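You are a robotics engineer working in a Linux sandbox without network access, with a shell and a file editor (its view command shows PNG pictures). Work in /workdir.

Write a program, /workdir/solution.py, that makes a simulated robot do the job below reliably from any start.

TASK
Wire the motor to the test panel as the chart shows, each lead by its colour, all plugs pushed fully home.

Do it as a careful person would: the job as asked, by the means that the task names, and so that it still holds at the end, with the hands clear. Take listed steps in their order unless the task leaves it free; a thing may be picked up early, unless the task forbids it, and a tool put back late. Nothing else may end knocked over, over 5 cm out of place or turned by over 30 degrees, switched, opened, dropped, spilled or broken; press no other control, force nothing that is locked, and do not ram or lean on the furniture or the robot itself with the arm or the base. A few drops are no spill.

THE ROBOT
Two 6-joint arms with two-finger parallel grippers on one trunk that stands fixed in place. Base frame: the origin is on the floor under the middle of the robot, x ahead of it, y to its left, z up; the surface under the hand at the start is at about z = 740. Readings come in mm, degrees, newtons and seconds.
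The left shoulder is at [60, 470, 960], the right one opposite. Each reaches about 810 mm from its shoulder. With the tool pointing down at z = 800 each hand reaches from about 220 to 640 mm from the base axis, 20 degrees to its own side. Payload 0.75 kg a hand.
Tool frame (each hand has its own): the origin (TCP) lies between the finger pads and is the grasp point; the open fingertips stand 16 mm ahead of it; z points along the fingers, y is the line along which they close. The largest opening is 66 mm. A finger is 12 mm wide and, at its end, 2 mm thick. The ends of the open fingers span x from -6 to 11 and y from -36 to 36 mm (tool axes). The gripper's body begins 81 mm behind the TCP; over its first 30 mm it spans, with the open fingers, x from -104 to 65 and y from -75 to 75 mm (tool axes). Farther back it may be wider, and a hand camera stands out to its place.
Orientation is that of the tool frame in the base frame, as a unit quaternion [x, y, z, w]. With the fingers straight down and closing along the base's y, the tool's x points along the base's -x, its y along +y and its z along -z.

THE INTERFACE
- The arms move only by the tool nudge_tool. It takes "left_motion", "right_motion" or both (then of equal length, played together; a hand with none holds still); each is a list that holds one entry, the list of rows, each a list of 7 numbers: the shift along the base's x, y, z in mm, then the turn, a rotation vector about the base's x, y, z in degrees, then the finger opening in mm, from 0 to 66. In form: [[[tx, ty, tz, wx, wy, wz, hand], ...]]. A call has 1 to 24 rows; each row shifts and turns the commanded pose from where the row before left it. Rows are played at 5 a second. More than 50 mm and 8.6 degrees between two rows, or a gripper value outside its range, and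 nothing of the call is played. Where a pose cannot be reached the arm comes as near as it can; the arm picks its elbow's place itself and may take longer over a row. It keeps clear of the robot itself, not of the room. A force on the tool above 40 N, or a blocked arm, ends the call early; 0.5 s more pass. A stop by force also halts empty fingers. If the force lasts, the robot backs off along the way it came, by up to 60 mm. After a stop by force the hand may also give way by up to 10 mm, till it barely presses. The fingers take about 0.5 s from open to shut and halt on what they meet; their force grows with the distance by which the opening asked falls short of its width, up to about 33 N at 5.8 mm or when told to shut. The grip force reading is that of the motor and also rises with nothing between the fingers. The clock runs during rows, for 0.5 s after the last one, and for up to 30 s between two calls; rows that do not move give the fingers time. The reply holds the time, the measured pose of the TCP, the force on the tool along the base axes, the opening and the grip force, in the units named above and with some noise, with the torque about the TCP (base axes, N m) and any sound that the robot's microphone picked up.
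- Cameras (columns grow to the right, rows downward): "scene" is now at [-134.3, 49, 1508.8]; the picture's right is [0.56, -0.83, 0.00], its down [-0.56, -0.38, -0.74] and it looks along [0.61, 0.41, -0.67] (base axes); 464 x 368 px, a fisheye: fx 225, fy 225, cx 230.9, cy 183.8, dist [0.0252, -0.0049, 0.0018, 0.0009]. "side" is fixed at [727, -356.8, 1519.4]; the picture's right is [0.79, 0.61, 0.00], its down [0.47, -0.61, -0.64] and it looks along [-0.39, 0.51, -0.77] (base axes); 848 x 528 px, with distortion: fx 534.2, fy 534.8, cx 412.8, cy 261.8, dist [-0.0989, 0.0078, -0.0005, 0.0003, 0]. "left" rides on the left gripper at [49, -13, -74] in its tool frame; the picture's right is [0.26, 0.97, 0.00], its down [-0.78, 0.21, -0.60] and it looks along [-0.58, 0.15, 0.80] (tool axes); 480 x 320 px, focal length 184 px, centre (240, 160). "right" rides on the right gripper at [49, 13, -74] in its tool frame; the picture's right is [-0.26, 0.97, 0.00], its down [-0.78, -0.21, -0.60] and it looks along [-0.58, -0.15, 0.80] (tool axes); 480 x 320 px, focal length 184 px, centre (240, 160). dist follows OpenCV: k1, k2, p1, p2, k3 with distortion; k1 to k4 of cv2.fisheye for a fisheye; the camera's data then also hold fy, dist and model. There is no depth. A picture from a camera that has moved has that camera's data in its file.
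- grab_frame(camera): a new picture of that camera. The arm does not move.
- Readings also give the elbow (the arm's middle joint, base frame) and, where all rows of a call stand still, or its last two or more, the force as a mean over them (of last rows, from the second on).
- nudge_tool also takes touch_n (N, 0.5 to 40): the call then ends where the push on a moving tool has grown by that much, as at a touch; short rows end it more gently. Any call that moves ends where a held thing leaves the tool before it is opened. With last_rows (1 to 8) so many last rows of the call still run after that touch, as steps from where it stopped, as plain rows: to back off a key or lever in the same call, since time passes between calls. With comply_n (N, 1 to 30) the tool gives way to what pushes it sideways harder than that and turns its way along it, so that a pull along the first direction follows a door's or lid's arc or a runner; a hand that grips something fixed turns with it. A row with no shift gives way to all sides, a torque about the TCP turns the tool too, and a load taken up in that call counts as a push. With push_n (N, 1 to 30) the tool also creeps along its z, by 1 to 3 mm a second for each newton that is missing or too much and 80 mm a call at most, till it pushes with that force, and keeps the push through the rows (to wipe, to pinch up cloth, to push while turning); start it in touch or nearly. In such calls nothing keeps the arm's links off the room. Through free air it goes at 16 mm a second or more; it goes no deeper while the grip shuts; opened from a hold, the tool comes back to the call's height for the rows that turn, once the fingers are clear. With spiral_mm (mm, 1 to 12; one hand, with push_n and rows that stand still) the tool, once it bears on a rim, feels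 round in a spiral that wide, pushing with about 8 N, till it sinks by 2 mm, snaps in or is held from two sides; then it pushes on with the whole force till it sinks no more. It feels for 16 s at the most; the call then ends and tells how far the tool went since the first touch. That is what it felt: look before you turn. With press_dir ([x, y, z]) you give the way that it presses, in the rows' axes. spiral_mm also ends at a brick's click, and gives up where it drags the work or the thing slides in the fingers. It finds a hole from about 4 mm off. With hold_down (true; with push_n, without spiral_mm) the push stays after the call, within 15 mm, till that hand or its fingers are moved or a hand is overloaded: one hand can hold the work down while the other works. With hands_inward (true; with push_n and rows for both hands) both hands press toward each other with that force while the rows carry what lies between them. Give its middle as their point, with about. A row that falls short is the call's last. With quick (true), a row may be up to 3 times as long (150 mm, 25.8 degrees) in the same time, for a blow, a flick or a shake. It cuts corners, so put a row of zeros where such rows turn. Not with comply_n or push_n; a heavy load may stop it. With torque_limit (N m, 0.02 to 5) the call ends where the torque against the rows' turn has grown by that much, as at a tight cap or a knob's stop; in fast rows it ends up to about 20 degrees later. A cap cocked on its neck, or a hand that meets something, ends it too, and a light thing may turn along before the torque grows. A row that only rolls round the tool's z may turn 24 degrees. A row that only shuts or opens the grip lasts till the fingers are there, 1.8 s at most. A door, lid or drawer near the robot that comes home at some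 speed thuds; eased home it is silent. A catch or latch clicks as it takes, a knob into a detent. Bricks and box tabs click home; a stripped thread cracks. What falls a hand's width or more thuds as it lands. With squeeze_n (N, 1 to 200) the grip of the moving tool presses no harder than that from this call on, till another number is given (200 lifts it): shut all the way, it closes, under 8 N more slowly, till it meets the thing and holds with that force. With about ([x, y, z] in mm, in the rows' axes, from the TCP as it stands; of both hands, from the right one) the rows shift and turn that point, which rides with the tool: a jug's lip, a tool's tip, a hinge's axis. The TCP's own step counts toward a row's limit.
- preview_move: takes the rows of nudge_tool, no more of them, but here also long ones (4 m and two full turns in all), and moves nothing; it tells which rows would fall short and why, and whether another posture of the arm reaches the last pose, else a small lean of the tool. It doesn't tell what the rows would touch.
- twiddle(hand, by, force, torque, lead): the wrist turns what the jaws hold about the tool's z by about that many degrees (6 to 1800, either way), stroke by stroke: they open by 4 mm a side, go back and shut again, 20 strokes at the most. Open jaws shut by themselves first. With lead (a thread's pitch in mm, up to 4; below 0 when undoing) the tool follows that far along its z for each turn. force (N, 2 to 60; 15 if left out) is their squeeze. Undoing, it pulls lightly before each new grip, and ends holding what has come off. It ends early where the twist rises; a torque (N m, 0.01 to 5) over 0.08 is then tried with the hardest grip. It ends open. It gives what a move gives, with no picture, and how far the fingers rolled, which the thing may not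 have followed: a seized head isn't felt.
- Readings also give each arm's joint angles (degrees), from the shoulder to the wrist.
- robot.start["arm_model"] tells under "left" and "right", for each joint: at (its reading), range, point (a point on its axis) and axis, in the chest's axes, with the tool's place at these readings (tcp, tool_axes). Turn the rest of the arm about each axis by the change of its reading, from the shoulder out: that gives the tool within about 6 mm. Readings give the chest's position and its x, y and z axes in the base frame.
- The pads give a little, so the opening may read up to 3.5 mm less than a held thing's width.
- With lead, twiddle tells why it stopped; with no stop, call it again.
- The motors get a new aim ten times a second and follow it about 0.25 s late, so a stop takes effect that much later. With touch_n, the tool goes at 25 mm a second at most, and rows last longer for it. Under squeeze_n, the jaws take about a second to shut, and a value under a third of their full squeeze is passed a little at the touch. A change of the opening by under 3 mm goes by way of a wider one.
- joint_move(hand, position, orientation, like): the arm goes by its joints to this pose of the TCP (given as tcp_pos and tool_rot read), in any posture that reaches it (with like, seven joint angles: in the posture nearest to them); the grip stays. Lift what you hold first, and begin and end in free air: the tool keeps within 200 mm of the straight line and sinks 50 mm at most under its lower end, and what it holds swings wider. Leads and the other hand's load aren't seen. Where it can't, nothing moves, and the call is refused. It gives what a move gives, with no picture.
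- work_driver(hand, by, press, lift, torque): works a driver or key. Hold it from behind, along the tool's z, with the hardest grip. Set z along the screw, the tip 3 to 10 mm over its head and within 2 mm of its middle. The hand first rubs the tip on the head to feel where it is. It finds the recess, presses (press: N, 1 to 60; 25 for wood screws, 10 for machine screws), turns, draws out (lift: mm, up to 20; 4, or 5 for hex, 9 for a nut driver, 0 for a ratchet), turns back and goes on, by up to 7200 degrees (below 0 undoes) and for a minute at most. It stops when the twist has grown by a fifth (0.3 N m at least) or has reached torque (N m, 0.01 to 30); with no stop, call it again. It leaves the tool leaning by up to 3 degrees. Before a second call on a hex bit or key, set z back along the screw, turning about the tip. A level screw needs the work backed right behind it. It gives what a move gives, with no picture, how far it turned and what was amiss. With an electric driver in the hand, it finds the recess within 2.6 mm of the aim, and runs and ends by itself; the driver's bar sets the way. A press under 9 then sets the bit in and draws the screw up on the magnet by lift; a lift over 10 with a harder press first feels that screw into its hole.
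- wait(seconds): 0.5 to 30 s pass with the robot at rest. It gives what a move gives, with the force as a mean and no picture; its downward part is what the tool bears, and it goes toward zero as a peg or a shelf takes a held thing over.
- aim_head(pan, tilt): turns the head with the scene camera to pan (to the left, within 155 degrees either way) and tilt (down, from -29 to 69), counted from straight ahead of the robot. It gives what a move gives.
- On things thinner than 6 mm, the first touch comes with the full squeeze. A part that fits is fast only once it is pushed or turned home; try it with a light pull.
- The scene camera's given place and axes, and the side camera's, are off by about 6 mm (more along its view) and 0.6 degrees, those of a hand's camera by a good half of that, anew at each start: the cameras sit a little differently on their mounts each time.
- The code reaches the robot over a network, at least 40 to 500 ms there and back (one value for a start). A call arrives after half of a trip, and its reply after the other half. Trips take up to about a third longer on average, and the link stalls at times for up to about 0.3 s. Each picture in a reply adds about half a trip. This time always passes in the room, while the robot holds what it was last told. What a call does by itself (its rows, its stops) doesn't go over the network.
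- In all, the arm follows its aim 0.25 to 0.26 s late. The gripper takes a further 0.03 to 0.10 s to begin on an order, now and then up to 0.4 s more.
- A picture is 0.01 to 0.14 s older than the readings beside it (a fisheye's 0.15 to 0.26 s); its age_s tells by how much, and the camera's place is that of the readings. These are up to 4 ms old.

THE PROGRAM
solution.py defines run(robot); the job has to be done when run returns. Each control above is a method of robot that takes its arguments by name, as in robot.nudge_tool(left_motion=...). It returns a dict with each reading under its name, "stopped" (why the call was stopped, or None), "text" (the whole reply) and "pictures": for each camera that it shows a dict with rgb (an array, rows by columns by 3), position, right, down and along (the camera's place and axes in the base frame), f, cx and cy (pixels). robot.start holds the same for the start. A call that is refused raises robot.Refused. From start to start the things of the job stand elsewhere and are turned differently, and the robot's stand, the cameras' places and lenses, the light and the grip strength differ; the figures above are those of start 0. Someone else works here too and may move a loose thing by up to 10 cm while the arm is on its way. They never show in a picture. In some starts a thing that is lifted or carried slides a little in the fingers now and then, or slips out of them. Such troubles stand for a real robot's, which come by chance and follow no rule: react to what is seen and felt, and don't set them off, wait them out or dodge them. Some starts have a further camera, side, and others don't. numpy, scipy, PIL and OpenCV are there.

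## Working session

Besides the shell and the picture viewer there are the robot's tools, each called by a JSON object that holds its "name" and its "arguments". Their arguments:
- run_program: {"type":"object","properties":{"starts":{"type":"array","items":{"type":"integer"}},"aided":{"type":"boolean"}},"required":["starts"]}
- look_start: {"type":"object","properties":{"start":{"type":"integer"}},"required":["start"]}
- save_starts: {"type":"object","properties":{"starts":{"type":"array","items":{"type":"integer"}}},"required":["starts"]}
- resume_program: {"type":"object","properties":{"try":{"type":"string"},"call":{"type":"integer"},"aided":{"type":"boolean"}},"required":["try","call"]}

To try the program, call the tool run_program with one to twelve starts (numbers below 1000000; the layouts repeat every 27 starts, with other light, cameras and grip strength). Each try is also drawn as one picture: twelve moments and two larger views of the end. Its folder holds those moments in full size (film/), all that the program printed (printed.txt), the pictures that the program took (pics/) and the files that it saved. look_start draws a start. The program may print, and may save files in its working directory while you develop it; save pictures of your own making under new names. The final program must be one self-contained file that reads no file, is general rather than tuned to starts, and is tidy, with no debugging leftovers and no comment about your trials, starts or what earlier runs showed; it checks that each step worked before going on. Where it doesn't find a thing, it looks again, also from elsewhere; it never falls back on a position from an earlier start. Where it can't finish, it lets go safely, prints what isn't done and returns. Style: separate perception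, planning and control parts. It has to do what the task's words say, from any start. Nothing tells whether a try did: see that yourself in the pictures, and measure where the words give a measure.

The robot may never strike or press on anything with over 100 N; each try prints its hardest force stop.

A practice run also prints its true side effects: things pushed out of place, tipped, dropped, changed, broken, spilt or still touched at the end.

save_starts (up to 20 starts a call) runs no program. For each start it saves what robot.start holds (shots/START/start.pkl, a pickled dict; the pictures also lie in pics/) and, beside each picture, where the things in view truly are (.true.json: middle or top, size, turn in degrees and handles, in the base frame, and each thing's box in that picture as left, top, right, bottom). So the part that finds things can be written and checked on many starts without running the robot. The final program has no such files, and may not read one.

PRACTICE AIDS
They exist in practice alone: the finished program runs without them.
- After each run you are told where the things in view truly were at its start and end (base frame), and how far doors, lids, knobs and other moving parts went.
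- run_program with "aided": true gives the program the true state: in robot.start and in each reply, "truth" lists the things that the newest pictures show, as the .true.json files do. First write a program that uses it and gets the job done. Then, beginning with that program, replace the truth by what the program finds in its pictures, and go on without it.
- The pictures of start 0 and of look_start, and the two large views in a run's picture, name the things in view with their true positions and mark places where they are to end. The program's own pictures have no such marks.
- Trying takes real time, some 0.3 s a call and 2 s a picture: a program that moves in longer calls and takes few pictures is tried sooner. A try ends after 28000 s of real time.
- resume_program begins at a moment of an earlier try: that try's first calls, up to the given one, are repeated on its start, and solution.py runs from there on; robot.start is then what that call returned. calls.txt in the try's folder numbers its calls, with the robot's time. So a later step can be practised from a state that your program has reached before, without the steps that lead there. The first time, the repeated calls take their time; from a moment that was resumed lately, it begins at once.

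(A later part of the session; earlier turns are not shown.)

```bash
cd /workdir && cat src/26_plugs.py src/28_bench.py
```

```text
# ======================================================================================
# Perception: the plugs
# ======================================================================================

@dataclass
class Plug:
    tip: np.ndarray
    axis: np.ndarray          # the way the pin points
    score: float = 0.0
    buried: float = 0.0       # the share of its body that other leads cross
    room: tuple = (20, 20)    # how far from its axis the next lead lies, to its right and to its left

    def at(self, back):
        return self.tip - np.multiply.outer(back, self.axis)

    @property
    def middle(self):
        return self.at(BODY_MIDDLE)

    @property
    def right(self):
        return unit(np.cross(self.axis, UP if abs(self.axis[2]) < 0.97 else [-1.0, 0.0, 0.0]))

    @property
    def reversed(self):
        return Plug(self.at(2 * BODY_MIDDLE), -self.axis)

    def placed(self, pose):
        return Plug(pose.to_world(self.tip), pose.axes @ self.axis, self.score)


def probes(*rows):
    """Points about a plug, on both sides of it: how far back from the tip, how far out, and a third value
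    that tells how far a round face bulges there when it is seen at a slant."""
    return np.array([(back, side * out, bulge) for backs, out, bulge in rows for back in backs
                     for side in ((1, -1) if out else (1,))], float)


ON_BODY = probes(((19.3, 22), 0, -5.5), ((19.6, 22), 4.5, -3), ((27, 33, 39, 45, 51, 55, 60), 0, 0),
                 ((27, 33, 39, 45), 4.7, 0), ((51,), 2.4, 0))
OFF_BODY = probes(((20, 28, 36, 45), 7.4, 0), ((24, 40), 9, 0), ((16.6, 13.5), 4, -4), ((52, 57), 5.5, 1))
ON_PIN = probes(((1.5, 4, 8, 12), 0, 0), ((4, 10), 1.1, 0))
OFF_PIN = probes(((3, 9), 3.8, 0), ((-1.5, -3), 0, 0))
AHEAD = probes(*(((back,), out, 0) for back in (-3.5, -8) for out in (0, 2, 4)))      # a lead goes on where a pin ends
PROBES = [ON_BODY, OFF_BODY, ON_PIN, OFF_PIN, AHEAD]

# The outline as rows of probes, each with the degrees by which it faces forward there, and its weight.
OUTLINE_ROWS = ((((0,), 0.3, -0.6), 90, 1.5), (((1.5,), 1.35, 0), 23, 1), (((4, 7, 10, 13), 2, 0), 0, 1),
                (((18,), 1, -5), 90, 0.7), (((18,), 3.2, -3.9), 80, 1.3), (((18.5,), 5.1, -2.2), 45, 1),
                (((21, 24, 27), 5.95, 0), 0, 1), (((31, 36, 41, 45), 5.95, 0), 0, 0.6), (((48,), 4.8, 1.8), -80, 2),
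                (((52,), 3.15, 0), -9, 0.7), (((55,), 2.65, 0), -9, 0.7), (((56,), 2.2, 1), -60, 0.7))
OUTLINE = probes(*(row[0] for row in OUTLINE_ROWS))
OUTLINE_FACING, OUTLINE_WEIGHT = np.array([row[1:] for row in OUTLINE_ROWS for _ in probes(row[0])]).T
OUTLINE_RUN = np.column_stack([np.cos(np.radians(OUTLINE_FACING)),
                               np.sin(np.radians(OUTLINE_FACING)) * np.sign(OUTLINE[:, 1]), 0 * OUTLINE_FACING])


def mat_colour(views, panel):
    """The logarithm of the colour that the mat in front of the panel has for a camera."""
    points = panel.pose.to_world(grid(np.arange(-220, -60, 12), np.arange(-440, 240, 12), [-DECK_HEIGHT]))
    seen = np.concatenate([sample(view.masked(view.rgb), view.project(points)) for view in views])
    return np.nanmedian(np.log(seen + 8), axis=0)


def colour_maps(view, mat):
    """For each lead's colour, and for brass, how much each pixel looks like it, from 0 to 1."""
    red, green, blue = (np.log(cv2.GaussianBlur(view.rgb, (0, 0), 0.6) + 8) - mat).transpose(2, 0, 1)
    warm, cool = red - green, blue - green
    maps = {
        "red": soft_step(warm + 0.3 * cool, 0.55, 0.5),
        "yellow": soft_step(-cool, 0.55, 0.45) * soft_step(warm, 0.0, 0.2) * soft_step(-warm, -0.7, 0.2),
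        "blue": soft_step(0.8 * cool - 0.6 * warm, 0.42, 0.35) * soft_step(cool, 0.2, 0.2),
        "green": soft_step(-0.9 * warm - 0.45 * cool, 0.4, 0.4) * soft_step(-cool, 0.05, 0.15),
    }
    golden = np.minimum(2 * warm, 0.3 * warm - cool) * soft_step(-warm, -0.8, 0.3)
    golden = cv2.morphologyEx(np.maximum(golden, 0).astype(np.float32), cv2.MORPH_TOPHAT, np.ones((15, 15)))
    maps["brass"] = soft_step(golden / np.clip(cv2.dilate(golden, np.ones((5, 5))), 0.2, 0.6), 0.55, 0.6)
    darkness = -np.maximum(np.maximum(red, green), blue)
    black = (soft_step(darkness / 0.55 + np.minimum(warm + cool, 0.25) / 0.16, 1.55, 1.2)
             * soft_step(-np.hypot(warm - 0.1, cool - 0.08), -0.33, 0.15))
    maps["black"] = cv2.morphologyEx(black.astype(np.float32), cv2.MORPH_CLOSE, np.ones((3, 3)))
    return {name: view.masked(image) for name, image in maps.items()}


def edge_map(view):
    """At twice the picture's size, the squared slope of its light (xx, xy, yy), scaled to 1 on any clear edge."""
    def enlarged(image):
        return cv2.GaussianBlur(cv2.resize(image, None, fx=2, fy=2, interpolation=cv2.INTER_CUBIC), (0, 0), 0.8)
    light = view.rgb ** 2
    light = enlarged(light - 0.7 * light.mean(axis=2, keepdims=True))
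    across, down = (cv2.Sobel(light, -1, *order) / 4 for order in ((1, 0), (0, 1)))
    slopes = np.dstack([(a * b).sum(axis=2) for a, b in ((across, across), (across, down), (down, down))])
    grain = enlarged(6 * cv2.blur(view.grey + 5, (5, 5))) ** 2
    return slopes / (cv2.dilate(slopes[..., 0] + slopes[..., 2], np.ones((5, 5))) + grain)[..., None]


def probe_pixels(view, tips, axes, points):
    """Where the probes of many plugs fall in a view."""
    back, out, bulge = points.T
    sight = tips - view.camera.at
    sideways = np.cross(axes, sight)
    apart = np.linalg.norm(sideways, axis=1, keepdims=True) + 1e-6
    back = back + bulge * np.minimum(np.abs(np.sum(sight * axes, axis=1, keepdims=True) - back) / apart, 8)
    return view.project(tips[:, None] - axes[:, None] * back[..., None] + (sideways / apart)[:, None] * out[:, None])


def colour_scores(view, colour, tips, axes):
    """How well plugs so placed match the colours of a view, 1 at best, and the share of each that is in view."""
    pixels = probe_pixels(view, tips, axes, np.concatenate(PROBES))
    groups = np.split(pixels, np.cumsum([len(group) for group in PROBES])[:-1], axis=1)
    values = [sample(view.maps[name], group) for name, group in zip([colour] * 2 + ["brass"] * 3, groups)]
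    on_body, off_body, on_pin, off_pin = (np.nan_to_num(value, nan=0.2).mean(axis=1) for value in values[:4])
    goes_on = np.nan_to_num(values[4]).reshape(-1, 2, 5).max(axis=2).min(axis=1)
    seen = 0.65 * np.isfinite(values[0]).mean(axis=1) + 0.35 * np.isfinite(values[2]).mean(axis=1)
    return 0.65 * (on_body - off_body) + 0.35 * (on_pin - np.maximum(off_pin, goes_on * (colour == "yellow"))), seen


def outline_scores(view, tips, axes, weights=OUTLINE_WEIGHT):
    """How well the outlines of plugs so placed fall on the edges in a view, about 0.7 at best."""
    pixels = probe_pixels(view, tips, axes, OUTLINE)
    x, y = np.moveaxis(unit(probe_pixels(view, tips, axes, OUTLINE + 0.1 * OUTLINE_RUN) - pixels), -1, 0)
    xx, xy, yy = np.moveaxis(sample(view.maps["edges"], 2 * pixels + 0.5), -1, 0)
    return np.average(np.nan_to_num(xx * y * y - 2 * xy * x * y + yy * x * x, nan=0.3), axis=1, weights=weights)


def joint_scores(views, colour, tips, axes, sharpness=0.0):
    """The match of colours over several views, where the nearer count more and what is hidden counts little.

    The outline in the last view has a share of sharpness in it.
    """
    total = weight = shown = 0.0
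    for view in views:
        score, seen = colour_scores(view, colour, tips, axes)
        nearness = 1 / np.linalg.norm(tips.mean(axis=0) - view.camera.at)
        total, weight, shown = total + nearness * score, weight + nearness * seen, np.maximum(shown, seen)
    scores = total / (weight + 1e-9) * (0.5 + 0.5 * shown) * np.minimum(2 * shown, 1)
    return (1 - sharpness) * scores + sharpness * outline_scores(views[-1], tips, axes) if sharpness else scores


def optimise(score, spread, rounds=7, count=160):
    """The cross-entropy method, from zero: the parameters that score best, and their score."""
    random, mean, covariance = np.random.default_rng(0), np.zeros(len(spread)), np.diag(np.square(spread))
    for _ in range(rounds):
        trials = random.multivariate_normal(mean, covariance, count)
        elite = trials[np.argsort(-score(trials))[:count // 8]]
        covariance = 0.85 * (elite - mean).T @ (elite - mean) / len(elite) + 0.15 * covariance
        mean = elite.mean(axis=0)
    return mean, score(mean[None])[0]


def adjust_plug(views, colour, plug, bench, flat, sharpness):
    """The best pose near a given one, either level at its height or in any way."""
    sight = unit(plug.middle - views[-1].camera.at)
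    aside = unit(np.cross(sight, plug.axis))
    if flat:
        shifts, leans = 3 * np.array([plug.axis, plug.right]), np.array([0.15 * plug.right])
    else:
        shifts = np.array([3 * aside, 3 * np.cross(sight, aside), (7 + 12 * sharpness) * sight])
        leans = np.array([0.15 * aside, (0.25 + 0.5 * sharpness) * np.cross(aside, plug.axis)])

    def model(trials):
        axes = unit(plug.axis + trials[:, len(shifts):] @ leans)
        return plug.middle + trials[:, :len(shifts)] @ shifts + axes * BODY_MIDDLE, axes

    def score(trials):
        tips, axes = model(trials)
        return joint_scores(views, colour, tips, axes, sharpness) - bench.implausibility(tips, axes)

    freedoms = len(shifts) + len(leans)
    found, value = optimise(score, np.full(freedoms, 0.4 if sharpness else 1.0), rounds=3 + freedoms)
    return Plug(*(part[0] for part in model(found[None])), value)


def surroundings(view, colour, plug):
    """How much of a plug's body other leads cross, and the room that leads leave on either side of it."""
    along, outs = plug.at(np.arange(24.0, 47, 2)), np.arange(8.5, 20)

    def leads(points, names):
        return np.max([np.nan_to_num(sample(view.maps[name], view.project(points))) for name in names], axis=0)
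    taken = [(leads(along + side * plug.right * outs[:, None, None], CHART) > 0.6).sum(axis=1) > 2 for side in (1, -1)]
    return (leads(along, [name for name in CHART if name != colour]).mean(),
            tuple(min(outs[hit], default=20) for hit in taken))


def refine_plug(views, colour, plug, bench):
    """The best pose near a rough one, either way round; a plug lies flat unless the views say otherwise."""
    eye, level = views[-1].camera.at, bench.ground(plug.middle) + BODY_RADIUS
    rest = eye + (plug.middle - eye) * (level - eye[2]) / min(plug.middle[2] - eye[2], -1.0)
    axis, found = unit(plug.axis * [1, 1, 0] + [1e-3, 0, 0]), []
    for start, flat in ((Plug(rest + axis * BODY_MIDDLE, axis), True), (plug, False)):
        rough = adjust_plug(views, colour, start, bench, flat, 0.0)
        found.append(max((adjust_plug(views, colour, way, bench, flat, 0.55) for way in (rough, rough.reversed)),
                         key=lambda fit: fit.score) if rough.score > 0.3 else rough)
    lying, raised = found
    plug = raised if raised.score > lying.score + 0.04 else lying
    plug.buried, plug.room = surroundings(views[-1], colour, plug)
    return plug


def thick_spots(view, colour, bench):
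    """The pixels where a colour is about as thick as a plug's body, not as thin as its lead."""
    mask = (np.nan_to_num(view.maps[colour]) > 0.45).astype(np.uint8)
    thickness = cv2.GaussianBlur(cv2.distanceTransform(mask, cv2.DIST_L2, 5), (0, 0), 1.0)
    rows, columns = np.nonzero((thickness >= cv2.dilate(thickness, np.ones((3, 3))) - 0.4) & (thickness > 1.3))
    pixels = np.column_stack([columns, rows])
    places = view.on_level(pixels, TABLE_Z + BODY_RADIUS)
    ratio = thickness[rows, columns] * view.camera.to_local(places)[:, 2] / view.focal / BODY_RADIUS
    ratio *= (ratio < 2.5) & (bench.within(places) | bench.within(view.on_level(pixels, DECK_Z + 30)))
    spots = []
    while len(spots) < 100 and (ratio > 0.5).any():
        spots.append(pixels[ratio.argmax()])
        ratio *= np.linalg.norm(places - places[ratio.argmax()], axis=1) > 7 * max(1, ratio.max())
    return spots


DIRECTIONS = np.array([(about_z(heading) @ about_y(dip))[:, 0] for dip, step in ((0, 12), (-25, 18), (25, 15), (50, 20), (75, 45))
                       for heading in range(0, 360, step)])


def rough_plugs(views, colour, bench, lying=False):
    """For each thick spot, the best of a coarse set of plugs that lie flat there, and of those that don't."""
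    rough, rises, directions = [], (6, 16, 27, 38, 49, 62, 76, 92)[:1 if lying else None], DIRECTIONS[:30 if lying else None]
    for view in views:
        for pixel in thick_spots(view, colour, bench):
            middles = np.array([view.on_level(pixel, TABLE_Z + rise) for rise in rises])
            axes = np.tile(directions, (len(middles), 1))
            tips = middles.repeat(len(directions), axis=0) + axes * BODY_MIDDLE
            if lying or colour_scores(view, colour, tips[::5], axes[::5])[0].max() > 0.25:
                scores = joint_scores(views, colour, tips, axes) - bench.implausibility(tips, axes)
                rough += [Plug(tips[best], axes[best], scores[best]) for best in {scores.argmax(), scores[:30].argmax()}]
    return sorted((plug for plug in rough if plug.score > 0.2), key=lambda plug: -plug.score)


def distinct(plugs, apart, twist=181):
    """The best of each cluster of plugs that are alike in place and direction, the surest first."""
    kept = []
    for plug in sorted(plugs, key=lambda plug: -plug.score):
        if all(np.linalg.norm(plug.middle - other.middle) > apart or angle_between(plug.axis, other.axis) > twist
               for other in kept):
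            kept.append(plug)
    return kept


def find_plugs(views, colour, bench):
    """The loose plugs of a colour in views of one moment, the surest first."""
    refined = [refine_plug(views, colour, plug, bench) for plug in distinct(rough_plugs(views, colour, bench), 12, 20)[:10]]
    eye, found = views[-1].camera.at, []
    seated = [bench.home(name) for name in CHART[colour] if name in bench.seated]
    for plug in distinct(refined, 11):
        sight = unit(plug.middle - eye)
        if plug.score > 0.44 and all(np.linalg.norm(np.cross(other.middle - eye, sight)) > 9 for other in found + seated):
            found.append(plug)
    return found


def fit_hold(view, colour, hold, doubt):
    """A held plug in tool axes, from a view and from how it was thought to sit; doubt scales the search."""
    across, place = np.cross(hold.axis, [0.0, 1.0, 0.0]), (hold.tip - PINCH) @ hold.axis
    spread = np.array([2.0 * doubt, 1.0 * doubt, 0.4, 0.07 * doubt, 0.015])

    def model(trials):
        axes = unit(hold.axis * [1, 0, 1] + trials[:, 3:4] * across + trials[:, 4:] * [0, 1, 0])
        pinched = hold.at(place) * [1, 0, 1] + trials[:, 1:3] @ np.array([across, [0, 1, 0]])
        return pinched + axes * (place + trials[:, :1]), axes

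    def match(trials):
        tips, axes = model(trials)
        return joint_scores([view], colour, view.tool.to_world(tips), axes @ view.tool.axes.T, 0.8)

    found, _ = optimise(lambda trials: match(trials) - 0.007 * np.log1p((trials / spread) ** 2).sum(axis=1),
                        1.5 * spread, rounds=12, count=480)
    return Plug(*(part[0] for part in model(found[None])), match(found[None])[0])


def fit_standing(view, colour, mouth):
    """A plug that stands in a socket, at whatever depth and lean."""
    spread = np.array([5, 0.06, 0.06, 0.7, 0.7])

    def model(trials):
        axes = unit(trials[:, 1:3] @ np.eye(2, 3) - UP)
        return mouth + trials[:, 3:] @ np.eye(2, 3) + axes * np.clip(PIN_LENGTH - 3 + trials[:, :1], 3, PIN_LENGTH + 2), axes

    def match(trials):
        tips, axes = model(trials)
        on, off = (np.nan_to_num(sample(view.colours[colour], probe_pixels(view, tips, axes, group)), nan=0.4).mean(axis=1)
                   for group in (ON_BODY, OFF_BODY))
        return 0.45 * (on - off) + 0.55 * outline_scores(view, tips, axes, OUTLINE_WEIGHT * (OUTLINE[:, 0] >= PIN_LENGTH))

    found, _ = optimise(lambda trials: match(trials) - 0.004 * ((trials / spread)[:, 1:] ** 2).sum(axis=1),
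                        1.5 * spread, rounds=10, count=320)
    return Plug(*(part[0] for part in model(found[None])), match(found[None])[0])


# ======================================================================================
# Perception: what is known of the bench
# ======================================================================================

def box_distance(points, box):
    """How far points lie outside a box; below 0 inside it."""
    outside = np.maximum(np.array(box[0]) - points, points - np.array(box[1]))
    return np.linalg.norm(np.maximum(outside, 0), axis=-1) + np.minimum(outside.max(axis=-1), 0)


def corners(box):
    return grid(*zip(*box))


class Bench:
    """The two units, the plugs that sit in them, and where the loose plugs were last seen."""

    def __init__(self):
        self.panel, self.motor = make_panel(), make_motor()
        self.units = [self.panel, self.motor]
        self.seated = {}                                  # socket: colour
        self.loose = {colour: [] for colour in CHART}
        self.cells = grid(np.arange(190, 700, 4), np.arange(-560, 620, 4), [TABLE_Z + 3])
        self.covered = np.zeros(len(self.cells))          # how much of a lead each cell of the table last showed

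    def unit_of(self, name):
        return self.panel if name in self.panel.sockets else self.motor

    def nearest_unit(self, point):
        return min(self.units, key=lambda thing: box_distance(thing.pose.to_local(point), thing.deck))

    def socket(self, name):
        return self.unit_of(name).socket(name)

    def home(self, name):
        """A plug pushed fully into a socket."""
        return Plug(self.socket(name) - UP * PIN_LENGTH, -UP)

    @property
    def free_sockets(self):
        return [name for thing in self.units for name in thing.sockets if name not in self.seated]

    def within(self, points):
        """Whether points are over the part of the bench where a lead can be."""
        local = self.panel.pose.to_local(points)
        return (points[..., 0] > 150) & (local[..., 0] < 135) & (np.abs(local[..., 1] + 110) < 520)

    def ground(self, points):
        """The height of the table or deck under points."""
        height = np.full(points.shape[:-1], TABLE_Z)
        for thing in self.units:
            height[box_distance(thing.pose.to_local(points) * [1, 1, 0], thing.deck) <= 0] = DECK_Z
        return height

    def implausibility(self, tips, axes):
        """A cost for plugs that sink into the bench, and a small one for those that touch nothing."""
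        backs, radii = np.array([0, PIN_LENGTH, BODY_END]), np.array([PIN_RADIUS, BODY_RADIUS, BODY_RADIUS])
        points = tips[:, None] - axes[:, None] * backs[:, None]
        gap = (points[..., 2] - self.ground(points) - radii * np.sqrt(1.001 - axes[:, 2:] ** 2)).min(axis=1)
        return 0.03 * np.maximum(-gap - 2, 0) + 0.004 * np.clip(gap - 3, 0, 10)

    def read_colours(self, view, mat):
        """Gives a view its colours, and as its maps the same with blanks where a known thing has a lead's colour."""
        view.colours = colour_maps(view, mat)
        view.maps = {name: image.copy() for name, image in view.colours.items()} | {"edges": edge_map(view)}
        known = [(self.panel.pose.to_world(corners(PANEL_LABEL)), ("yellow", "brass")),
                 (self.motor.pose.to_world(corners(self.motor.parts[1])), ("red", "brass", "black")),
                 (self.panel.pose.to_world(corners(self.panel.parts[0])), ("black",))]
        known += [(round_edge(self.socket(name), 7.5, 8).points, ("black",)) for name in self.free_sockets]
        known += [(self.socket(name) + corners(((-6, -6, 0), (6, 6, 36))), (colour,)) for name, colour in self.seated.items()]
        for thing in self.units:
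            box, eye = corners(thing.deck), thing.pose.to_local(view.camera.at)
            for axis, end in itertools.product((0, 1), (0, 1)):
                if (eye[axis] > thing.deck[end][axis]) == end:
                    known.append((thing.pose.to_world(box[box[:, axis] == thing.deck[end][axis]]), ("black",)))
        for points, names in known:
            covered = view.cover(points)
            for name in names:
                view.maps[name][covered] = np.nan

    def note_leads(self, view):
        leads = np.fmax.reduce([view.maps[colour] for colour in CHART])
        seen = sample(leads, view.project(self.cells))
        steep = unit(self.cells - view.camera.at)[:, 2] < -0.7
        self.covered = np.where(np.isfinite(seen) & steep, seen, self.covered)

    def clutter(self, point, radius):
        """The share of the table round a point that leads were last seen to cover."""
        near = np.abs(self.cells[:, :2] - point[:2]).max(axis=1) < radius
        return self.covered[near].mean() if near.any() else 1.0
```

```bash
cd /workdir && cat src/30_planning.py src/40_arm.py
```

```text
# ======================================================================================
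# Planning
# ======================================================================================

ROBOT_SLAB = (-400, -700, 770), (180, 700, 837)
CHART_ROOM = (140, -600, -45), (400, 300, 235)          # in the panel's frame
FINGER_TIP = np.array([(8.4, 0, 16), (8.4, 2, 16), (-1.3, 0, 16), (-1.3, 2, 16)])
FINGER_HULL = np.array([(12, 10, -2), (-8, 10, -2), (16.6, 20, -25), (-16, 20, -25), (16.6, 4, -25), (-16, 4, -25),
                        (27.5, 27, -46), (27.5, 5, -46), (-26, 27, -52), (-26, 7, -52), (0, 27, -45),
                        (20, 27, -70), (-24, 27, -70)])
HAND_HULL = np.concatenate([grid([-28, 0, 28], np.linspace(-75, 75, 9), [-81, -108]),
                            grid([48], [-36, -12, 12, 36], [-72]), grid([65], [-36, -12, 12, 36], [-85, -110]),
                            *(grid([x], [-21, 0, 21], [z]) for x, z in ((-55, -88), (-80, -90), (-104, -96), (-114, -117))),
                            grid([-35, 35], [-35, 35], [-140, -175])])
CRUISE_Z = 925.0
JAWS = {(12, 12): 0.0, (9, 9): 0.8, (12, 6): 1.2, (6, 12): 1.2}        # ways to stand the open fingers, and their costs
GRIP_PLACE = 28.0             # the fingertips hold a plug no nearer to its tip than this
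PARKED = {hand: Pose(np.array([330.0, 520.0 * side, 1000.0]), leaning(180, 0)) for hand, side in SIDE.items()}

# The short leads go first and the outermost sockets last, so that no lead lies across an empty socket.
WIRING_ORDER = [("red", CHART["red"]), ("red", CHART["red"]), ("green", CHART["green"]), ("green", CHART["green"]),
                ("blue", ("LAMP OUT",)), ("black", ("ROTOR OUT",)), ("yellow", ("LAMP IN",)),
                ("black", ("SUPPLY NEUTRAL",)), ("yellow", ("AMMETER OUT",)), ("blue", ("FIELD IN",))]


def room_round(bench, points):
    """How far points are from the nearest hard thing other than the table."""
    distances = [box_distance(points, ROBOT_SLAB), box_distance(bench.panel.pose.to_local(points), CHART_ROOM)]
    for thing in bench.units:
        local = thing.pose.to_local(points)
        distances += [box_distance(local, box) for box in (thing.deck, *thing.parts)]
    distances += [box_distance(points - bench.socket(name), ((-7, -7, 0), (7, 7, 42))) for name in bench.seated]
    return np.min(distances, axis=0)


def hand_points(tool, opening):
    """Points on the fingertips, the rest of the fingers, and the gripper's body."""
    tips, fingers = (np.concatenate([on_finger(part, side, opening) for side in (1, -1)]) for part in (FINGER_TIP, FINGER_HULL))
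    return [tool.to_world(part) for part in (tips, fingers, HAND_HULL)]


def clearance(bench, hand, tool, opening):
    """The room left round the hand beyond its margins; only the fingertips may touch the table."""
    parts = hand_points(tool, opening) + [KINEMATICS[hand].forearm(tool)]
    points, margins = np.concatenate(parts), np.repeat([0.0, 0.5, 6.0, 42.0], [len(part) for part in parts])
    over_table = points[:, 2] - TABLE_Z + np.where(margins > 2, 0, 12)
    return (np.minimum(room_round(bench, points), over_table) - margins).min()


def snagging(bench, points):
    """How deep points reach into the room where the leads arch over the seated plugs."""
    return max([0.0] + [-box_distance(points - bench.socket(name), ((-40, -32, 0), (25, 32, 95))).min() for name in bench.seated])


def strain(bench, hand, tool, opening):
    """What a pose costs for being near a joint's limit or near things; infinite where it can't be taken."""
    leeway = KINEMATICS[hand].leeway(tool)
    room = clearance(bench, hand, tool, opening) if leeway > 4 else -1
    if room < 0:
        return np.inf
    return (max(0, 14 - leeway) / 6 + max(0, 5 - room) / 4
            + snagging(bench, np.concatenate(hand_points(tool, opening))) / 25)


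def wrist_travel(hand, start, goal):
    return np.abs(KINEMATICS[hand].joints(goal) - KINEMATICS[hand].joints(start))[3:].max()


def cheapest(options, extra):
    """Of (cost, option) pairs the one that costs least once extra(option), which is never negative, is added."""
    best = np.inf, None
    for cost, option in sorted(options, key=lambda pair: pair[0]):
        if cost >= best[0]:
            break
        total = cost + extra(option)
        if total < best[0]:
            best = total, option
    return best


def plan_route(bench, hand, start, goal, opening, lowest=CRUISE_Z):
    """Poses to pass on the way to a goal: up, across at a height where the way is clear, and down."""
    kinematics = KINEMATICS[hand]

    def route(height, back):
        ends = [end.shifted(UP * max(0, height - end.at[2]) - [back, 0, 0]) for end in (start, goal)]
        for index, end in enumerate(ends):
            inward = unit((kinematics.shoulder - end.at) * [1, 1, 0])
            while kinematics.joints(ends[index])[2] < 28:
                ends[index] = ends[index].shifted(inward * 5)
        return ends + [goal]

    def trouble(option):
        poses = kinematics.path(*route(*option)[:2], step=25)
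        room = min(clearance(bench, hand, pose, opening) for pose in poses)
        points = np.concatenate([part for pose in poses[:-1] or poses for part in hand_points(pose, opening)])
        return 5 * max(0, 12 - room) + snagging(bench, points - UP * 15) / 8

    options = [(rise / 50 + back / 30, (lowest + rise, back)) for rise in (0, 40, 80, 130) for back in (0, 70)]
    return route(*cheapest(options, trouble)[1])


def plan_look(bench, hand, start, target, eye, headings=range(0, 360, 30)):
    """A pose whose camera, from about target + eye, sees the target just over the fingertips: (cost, pose)."""
    mount, inward = nominal_mount(hand), unit((KINEMATICS[hand].shoulder - target) * [1, 1, 0])
    ray, options = mount.axes @ unit(np.array([0.0, -0.36, 1.0])), []
    for heading, nearer in itertools.product(headings, (0, 70, 140)):
        place, upright = eye + inward * nearer, leaning(heading, 18)
        axes = swing(upright @ ray, unit(-place)) @ upright
        tool = Pose(target + place - axes @ mount.at, axes)
        options.append((nearer / 50 + wrist_travel(hand, start, tool) / 150, tool))
    return cheapest(options, lambda tool: strain(bench, hand, tool, 66))


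@dataclass
class Grasp:
    hand: str
    plug: Plug
    tool: Pose
    hold: Plug                # the plug in tool axes
    jaws: tuple
    onward: np.ndarray        # the way the hand comes in
    style: tuple              # slant, roll and skew
    grounded: bool            # whether the fingertips then stand on what the plug lies on

    @property
    def opening(self):
        return sum(self.jaws)


def make_hold(slant, depth=BODY_RADIUS):
    """A plug at slant degrees to the fingers, whose tips reach depth beyond its axis."""
    axis = about_y(slant)[:, 2]
    through = -about_y(slant)[:, 0]
    return Plug(axis * ((FINGER_TIP @ axis).max() + GRIP_PLACE) + through * ((FINGER_TIP @ through).max() - depth), axis)


def slant_of(hold):
    return np.degrees(np.arctan2(hold.axis[0], hold.axis[2]))


def make_grasp(bench, hand, plug, style, jaws):
    """The fingers slant towards the pin, roll about the plug, and may come askew, turning it as they shut.

    jaws tells how far from the plug's axis each open finger stands.
    """
    slant, roll, skew = style
    closing = turn(plug.axis * roll) @ plug.right
    over = np.cross(closing, plug.axis)
    axes = turn(over * skew) @ np.array([over, closing, plug.axis]).T @ about_y(-slant)
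    for depth in np.arange(7.0, 1.4, -0.5):
        hold = make_hold(slant, depth)
        hold.tip[1] = (jaws[1] - jaws[0]) / 2
        tool = Pose(plug.middle - axes @ hold.middle, axes)
        tips = np.concatenate([hand_points(tool, opening)[0] for opening in (10, sum(jaws))])
        height = tips[:8, 2].min() - bench.ground(plug.middle)
        if height > 0.45 and room_round(bench, tips).min() > 0.3:
            onward = unit(-UP + axes[:, 1] * axes[2, 1] + axes[:, 2] * abs(plug.axis[2]) * 1.5)
            return Grasp(hand, plug, tool, hold, jaws, onward, style, height < 1.2)
    return None


def grasp_strain(bench, grasp):
    cost = strain(bench, grasp.hand, grasp.tool, grasp.opening)
    for back in (25, 65):
        if cost < np.inf:
            cost = max(cost, strain(bench, grasp.hand, grasp.tool.shifted(-grasp.onward * back), grasp.opening))
    return cost


def plan_grasp(bench, plug, socket, hands=tuple(SIDE), shunned=(), like=None):
    """The best grasp of a plug that is bound for a socket, close to the pose like if one is given: (cost, grasp)."""
    options, lying = [], plug.middle[2] - bench.ground(plug.middle) < BODY_RADIUS + 5
    rolls = (0, 12, -12, 22, -22, 30, -30) if lying else range(-90, 91, 15)
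    for hand, slant in itertools.product(hands, (34, 42, 50, 56, 62, 75, 90, 105, 120, 140)):
        inserting = plan_insertion(bench, hand, make_hold(slant), socket)[0] if slant < 65 else np.inf
        handling = min(abs(slant - 50) / 7 + inserting, 8 + abs(slant - 80) / 40)
        for roll, skew, jaws in itertools.product(rolls, (0, 12, -12, 24, -24), JAWS):
            cost = handling + (roll / (17 if lying else 70)) ** 2 + (skew / 18) ** 2
            cost += JAWS[jaws] + np.maximum(np.add(jaws, 3) - plug.room, 0).sum() / 2
            options.append((cost + 2 * shunned.count((hand, (slant, roll, skew))), (hand, plug, (slant, roll, skew), jaws)))

    def extra(option):
        grasp = make_grasp(bench, *option)
        if not grasp:
            return np.inf
        return grasp_strain(bench, grasp) + (np.linalg.norm(turn_between(like.axes, grasp.tool.axes)) / 8 if like else 0)

    cost, option = cheapest(options, extra)
    return cost, option and make_grasp(bench, *option)


def choose_plug(bench, plugs, sockets, shunned=()):
    """Which plug goes to which socket, and by which grasp; the lead's other plug should be dragged little."""
    best = np.inf, None
    for plug, socket in itertools.product(plugs, sockets):
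        cost, grasp = plan_grasp(bench, plug, socket, shunned=shunned)
        cost = cost / 3 + 6 * plug.buried + 15 * max(0, 0.52 - plug.score)
        for other in plugs:
            if other is not plug:
                cost += np.linalg.norm((other.at(110.0) - bench.socket(socket))[:2]) / 50
                cost += max(0, 70 - room_round(bench, other.middle)) / 15
        if cost < best[0]:
            best = cost, (plug, socket, grasp)
    return best[1]


def upright_pose(hold, tip, heading):
    """The tool that stands a held plug on its tip, with the camera's side towards heading."""
    axes = leaning(heading, -slant_of(hold))
    axes = swing(axes @ hold.axis, -UP) @ axes
    return Pose(tip - axes @ hold.tip, axes)


def plan_insertion(bench, hand, hold, socket, start=None):
    """The heading from which a hand best puts a held plug into a socket: (cost, heading)."""
    square, tip = heading_of(-bench.unit_of(socket).pose.axes[:, 0]), bench.home(socket).tip

    def extra(heading):
        tool = upright_pose(hold, tip, heading)
        cost = max(strain(bench, hand, tool, 22), strain(bench, hand, tool.shifted(UP * 45), 12))
        if start is not None:
            cost += angle_between(start.axes[:, 1], tool.axes[:, 1]) / 60
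        return cost + max(0, 25 - KINEMATICS[hand].joints(tool)[4]) / 12

    return cheapest([((aside / 50) ** 2, square + aside) for aside in range(-70, 71, 10)], extra)


def plan_put_down(bench, hand, start, hold, colour, socket):
    """The pose that lays a held plug on a clear part of the table, from where it can go into its socket."""
    held, goal, front = hold.placed(start), bench.socket(socket), bench.panel.pose.at[0]
    anchors = [bench.socket(name) for name in CHART[colour] if name in bench.seated]
    inserters = [other for other in SIDE if plan_insertion(bench, other, make_hold(50), socket)[1] is not None]
    options = []
    for middle in grid(np.arange(max(265, front - 240), front - 50, 20), np.arange(-440, 560, 25), [TABLE_Z + BODY_RADIUS]):
        cost = np.linalg.norm((middle - held.middle)[:2]) / 120 + np.linalg.norm((middle - goal)[:2]) / 250
        for anchor in anchors:
            slack = max(125, *(np.linalg.norm((place - anchor)[:2]) for place in (held.middle, goal)))
            cost += max(0, np.linalg.norm((middle - anchor)[:2]) - slack) / 8
        if cost < 6:
            cost += 25 * bench.clutter(middle, 26)
            options += [(cost + abs(twist) / 80, (middle, heading_of(held.axis) + twist)) for twist in range(-160, 161, 20)]

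    def laid(option):
        axis = about_z(option[1])[:, 0]
        axes = leaning(option[1], np.clip(90 - slant_of(hold), -45, 45))
        tool = Pose(option[0] - axes @ hold.middle, axes)
        sunk = TABLE_Z - np.concatenate(hand_points(tool, 12)[:2])[:, 2].min()
        return Plug(option[0] + axis * BODY_MIDDLE, axis), tool.shifted(UP * max(0, sunk))

    def extra(option):
        plug, tool = laid(option)
        cost = strain(bench, hand, tool, 26)
        if cost == np.inf or room_round(bench, plug.tip) < 15:
            return np.inf
        return cost + min((np.mean([min(6, grasp_strain(bench, make_grasp(bench, other, plug, (50, 0, skew), (13, 13))))
                                    for skew in (-15, 0, 15)]) for other in inserters), default=0)

    option = cheapest(options, extra)[1]
    return option and laid(option)[1]


# ======================================================================================
# Control: one arm
# ======================================================================================

# In degrees for each joint: how far friction makes it trail its command, and a swing that frees it.
FRICTION = np.array([0.17, 1.1, 0.44, 0.25, 0.28, 0.27])
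FREEING_SWING = np.array([1.3, 3.8, 2.6, 2.0, 2.0, 2.0])
STIFFNESS = np.array([1.0, 4.0, 3.6, 1.4, 2.3, 0.5])        # N m for each degree
SWING_PARTS = (1, 1, 0.55, 0.28, 0.12, 0.04, 0)


class Arm:
    """Moves one hand.  Its poses are true ones: the errors of the readings are allowed for."""

    def __init__(self, robot, hand, errors):
        self.robot, self.hand, self.errors = robot, hand, errors
        self.kinematics = KINEMATICS[hand]
        self._read(robot.start)
        self.sent, self.opening = self.reading, float(np.clip(self.width, 0, 66))
        self.way = np.ones(6)
        self.sounds = []

    def _read(self, reply):
        self.reading = Pose(np.array(reply[self.hand + "_tcp_pos"], float),
                            Rotation.from_quat(reply[self.hand + "_tool_rot"]).as_matrix())
        self.force = np.array(reply[self.hand + "_force"], float)
        self.width = reply[self.hand + "_width"]

    @property
    def pose(self):
        return self.errors.true_pose(self.reading)

    @property
    def command(self):
        """Where the hand was last told to be, which the soft joints only roughly follow."""
        return self.errors.true_pose(self.sent)

    def picture(self):
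        view = HandView(self.robot.grab_frame(camera=self.hand)["pictures"][self.hand], self.hand, self.width)
        self.reading = view.reading
        return view

    def play(self, poses, opening=None, **options):
        """Commands the poses one after the other, five a second; false if the move was stopped."""
        self.opening = self.opening if opening is None else float(opening)
        poses, rows = [self.errors.reading_of(pose) for pose in poses], []
        for before, after in zip([self.sent] + poses, poses):
            step = before.step_to(after)
            count = int(max(np.linalg.norm(step[:3]) / 49.5, np.linalg.norm(step[3:]) / 8.5)) + 1
            rows += [[*map(float, step / count), self.opening]] * count
        while rows:
            reply = self.robot.nudge_tool(**{self.hand + "_motion": [rows[:24]]}, **options)
            self._read(reply)
            self.sounds += re.findall("snap|pop", str(reply.get("heard")))
            if reply["stopped"] or any("out of reach" in key for key in reply):
                self.sent = self.reading
                return False
            for row in rows[:24]:
                self.sent = Pose(self.sent.at + row[:3], turn(row[3:6]) @ self.sent.axes)
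            rows = rows[24:]
        return True

    def shift(self, by, step=25.0, **options):
        start, count = self.command, int(np.linalg.norm(by) / step + 0.999) or 1
        return self.play([start.shifted(by * part) for part in np.arange(1, count + 1) / count], **options)

    def grip(self, opening):
        return self.play([self.command], opening)

    def travel(self, goals, step=45.0, **options):
        poses = [self.command]
        for goal in goals:
            if np.abs(poses[-1].step_to(goal)).max() > 0.5:
                poses += self.kinematics.path(poses[-1], goal, step)
        return self.play(poses[1:] or poses, **options)

    def arrive(self, goal, onward, **options):
        """Brings the hand itself to the goal, each joint turning the way it has to go on along onward.

        What it then misses the goal by is put down to the command, so that the next arrival is closer.
        """
        joints = self.kinematics.joints(goal)
        self.way = np.where(self.kinematics.joints(goal.shifted(onward)) >= joints - 1e-4, 1.0, -1.0)
        swings = [self.kinematics.pose(joints + self.way * (FRICTION - FREEING_SWING * part)) for part in SWING_PARTS]
        if not self.play(self.kinematics.path(self.command, swings[0], 30) + swings[1:], **options):
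            return False
        missed = self.errors.reading_of(goal).step_to(self.reading)
        note('   arrive', missed)  # dev
        self.sent = Pose(self.sent.at + np.clip(missed[:3], -8, 8), turn(np.clip(missed[3:], -2, 2)) @ self.sent.axes)
        return True

    def trim(self, point, target, onward, tolerance):
        """After arrive, brings a point of the tool onto the line that runs along onward through the target.

        Where a joint has gone too far the arm swings back and comes again, so that its friction stays as it was.
        """
        for gain in (0.9, 0.7, 0.5):
            pose = self.pose
            miss, joints = target - pose.to_world(point), self.kinematics.joints(pose)
            if np.linalg.norm(miss - onward * (miss @ onward)) < tolerance:
                break
            miss = gain * (miss - onward * np.clip(miss @ onward, -2, 0))
            errors = [self.kinematics.joints_with_wrist(pose.at + miss + onward * ahead, joints[3:]) - joints
                      for ahead in (0, -1.5, 1.5)]
            error = min(errors, key=lambda turns: (turns * self.way < -0.05).any())
            aim, overshot = self.kinematics.joints(self.command) + error, (error * self.way < -0.05).any()
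            back = self.way * FREEING_SWING * [1, 1, 1, 0, 0, 0]
            poses = [aim - back * part for part in SWING_PARTS] if overshot else [aim - error / 2, aim]
            if not self.play([self.kinematics.pose(joints) for joints in poses]):
                break
            note('   trim was', miss / gain, 'now', target - self.pose.to_world(point), overshot)  # dev

    def feel_along(self, way, distance, beyond):
        """After arrive, goes on by about a distance, and by up to beyond more, till the hand meets something.

        Gives how far it went, or None if it met nothing.
        """
        start, told = self.pose.at, 0.0
        for goal in np.arange(distance - 1, distance + beyond + 1, 2.5):
            free = self.shift(way * (goal - told), step=5)
            told, went = goal, (self.pose.at - start) @ way
            note('   feel %.1f of %.1f: behind %.1f' % (told, distance, told - went), self.force)  # dev
            if told - went > 2.2 or not free:
                return went
        return None

    def ease(self, goal, point, force=0.0):
        """After arrive, a short move that ends with a point of the tool pressing down with a force.

        Each joint is told its angle at the goal, what its friction takes if it has to turn, and its share of the force.
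        """
        joints = self.kinematics.joints(goal)
        urge = np.clip((joints - self.kinematics.joints(self.pose)) / 0.22, -1, 1)
        drops = [goal.to_world(point)[2] - self.kinematics.pose(joints + nudge).to_world(point)[2] for nudge in np.eye(6)]
        aim = self.kinematics.pose(joints + FRICTION * urge + force * np.degrees(drops) / 1000 / STIFFNESS)
        return self.play(self.kinematics.path(self.command, aim, 3.0))

    def relax(self):
        """Takes the command back to where the hand is, so that it presses no more."""
        return self.play([self.pose])
```

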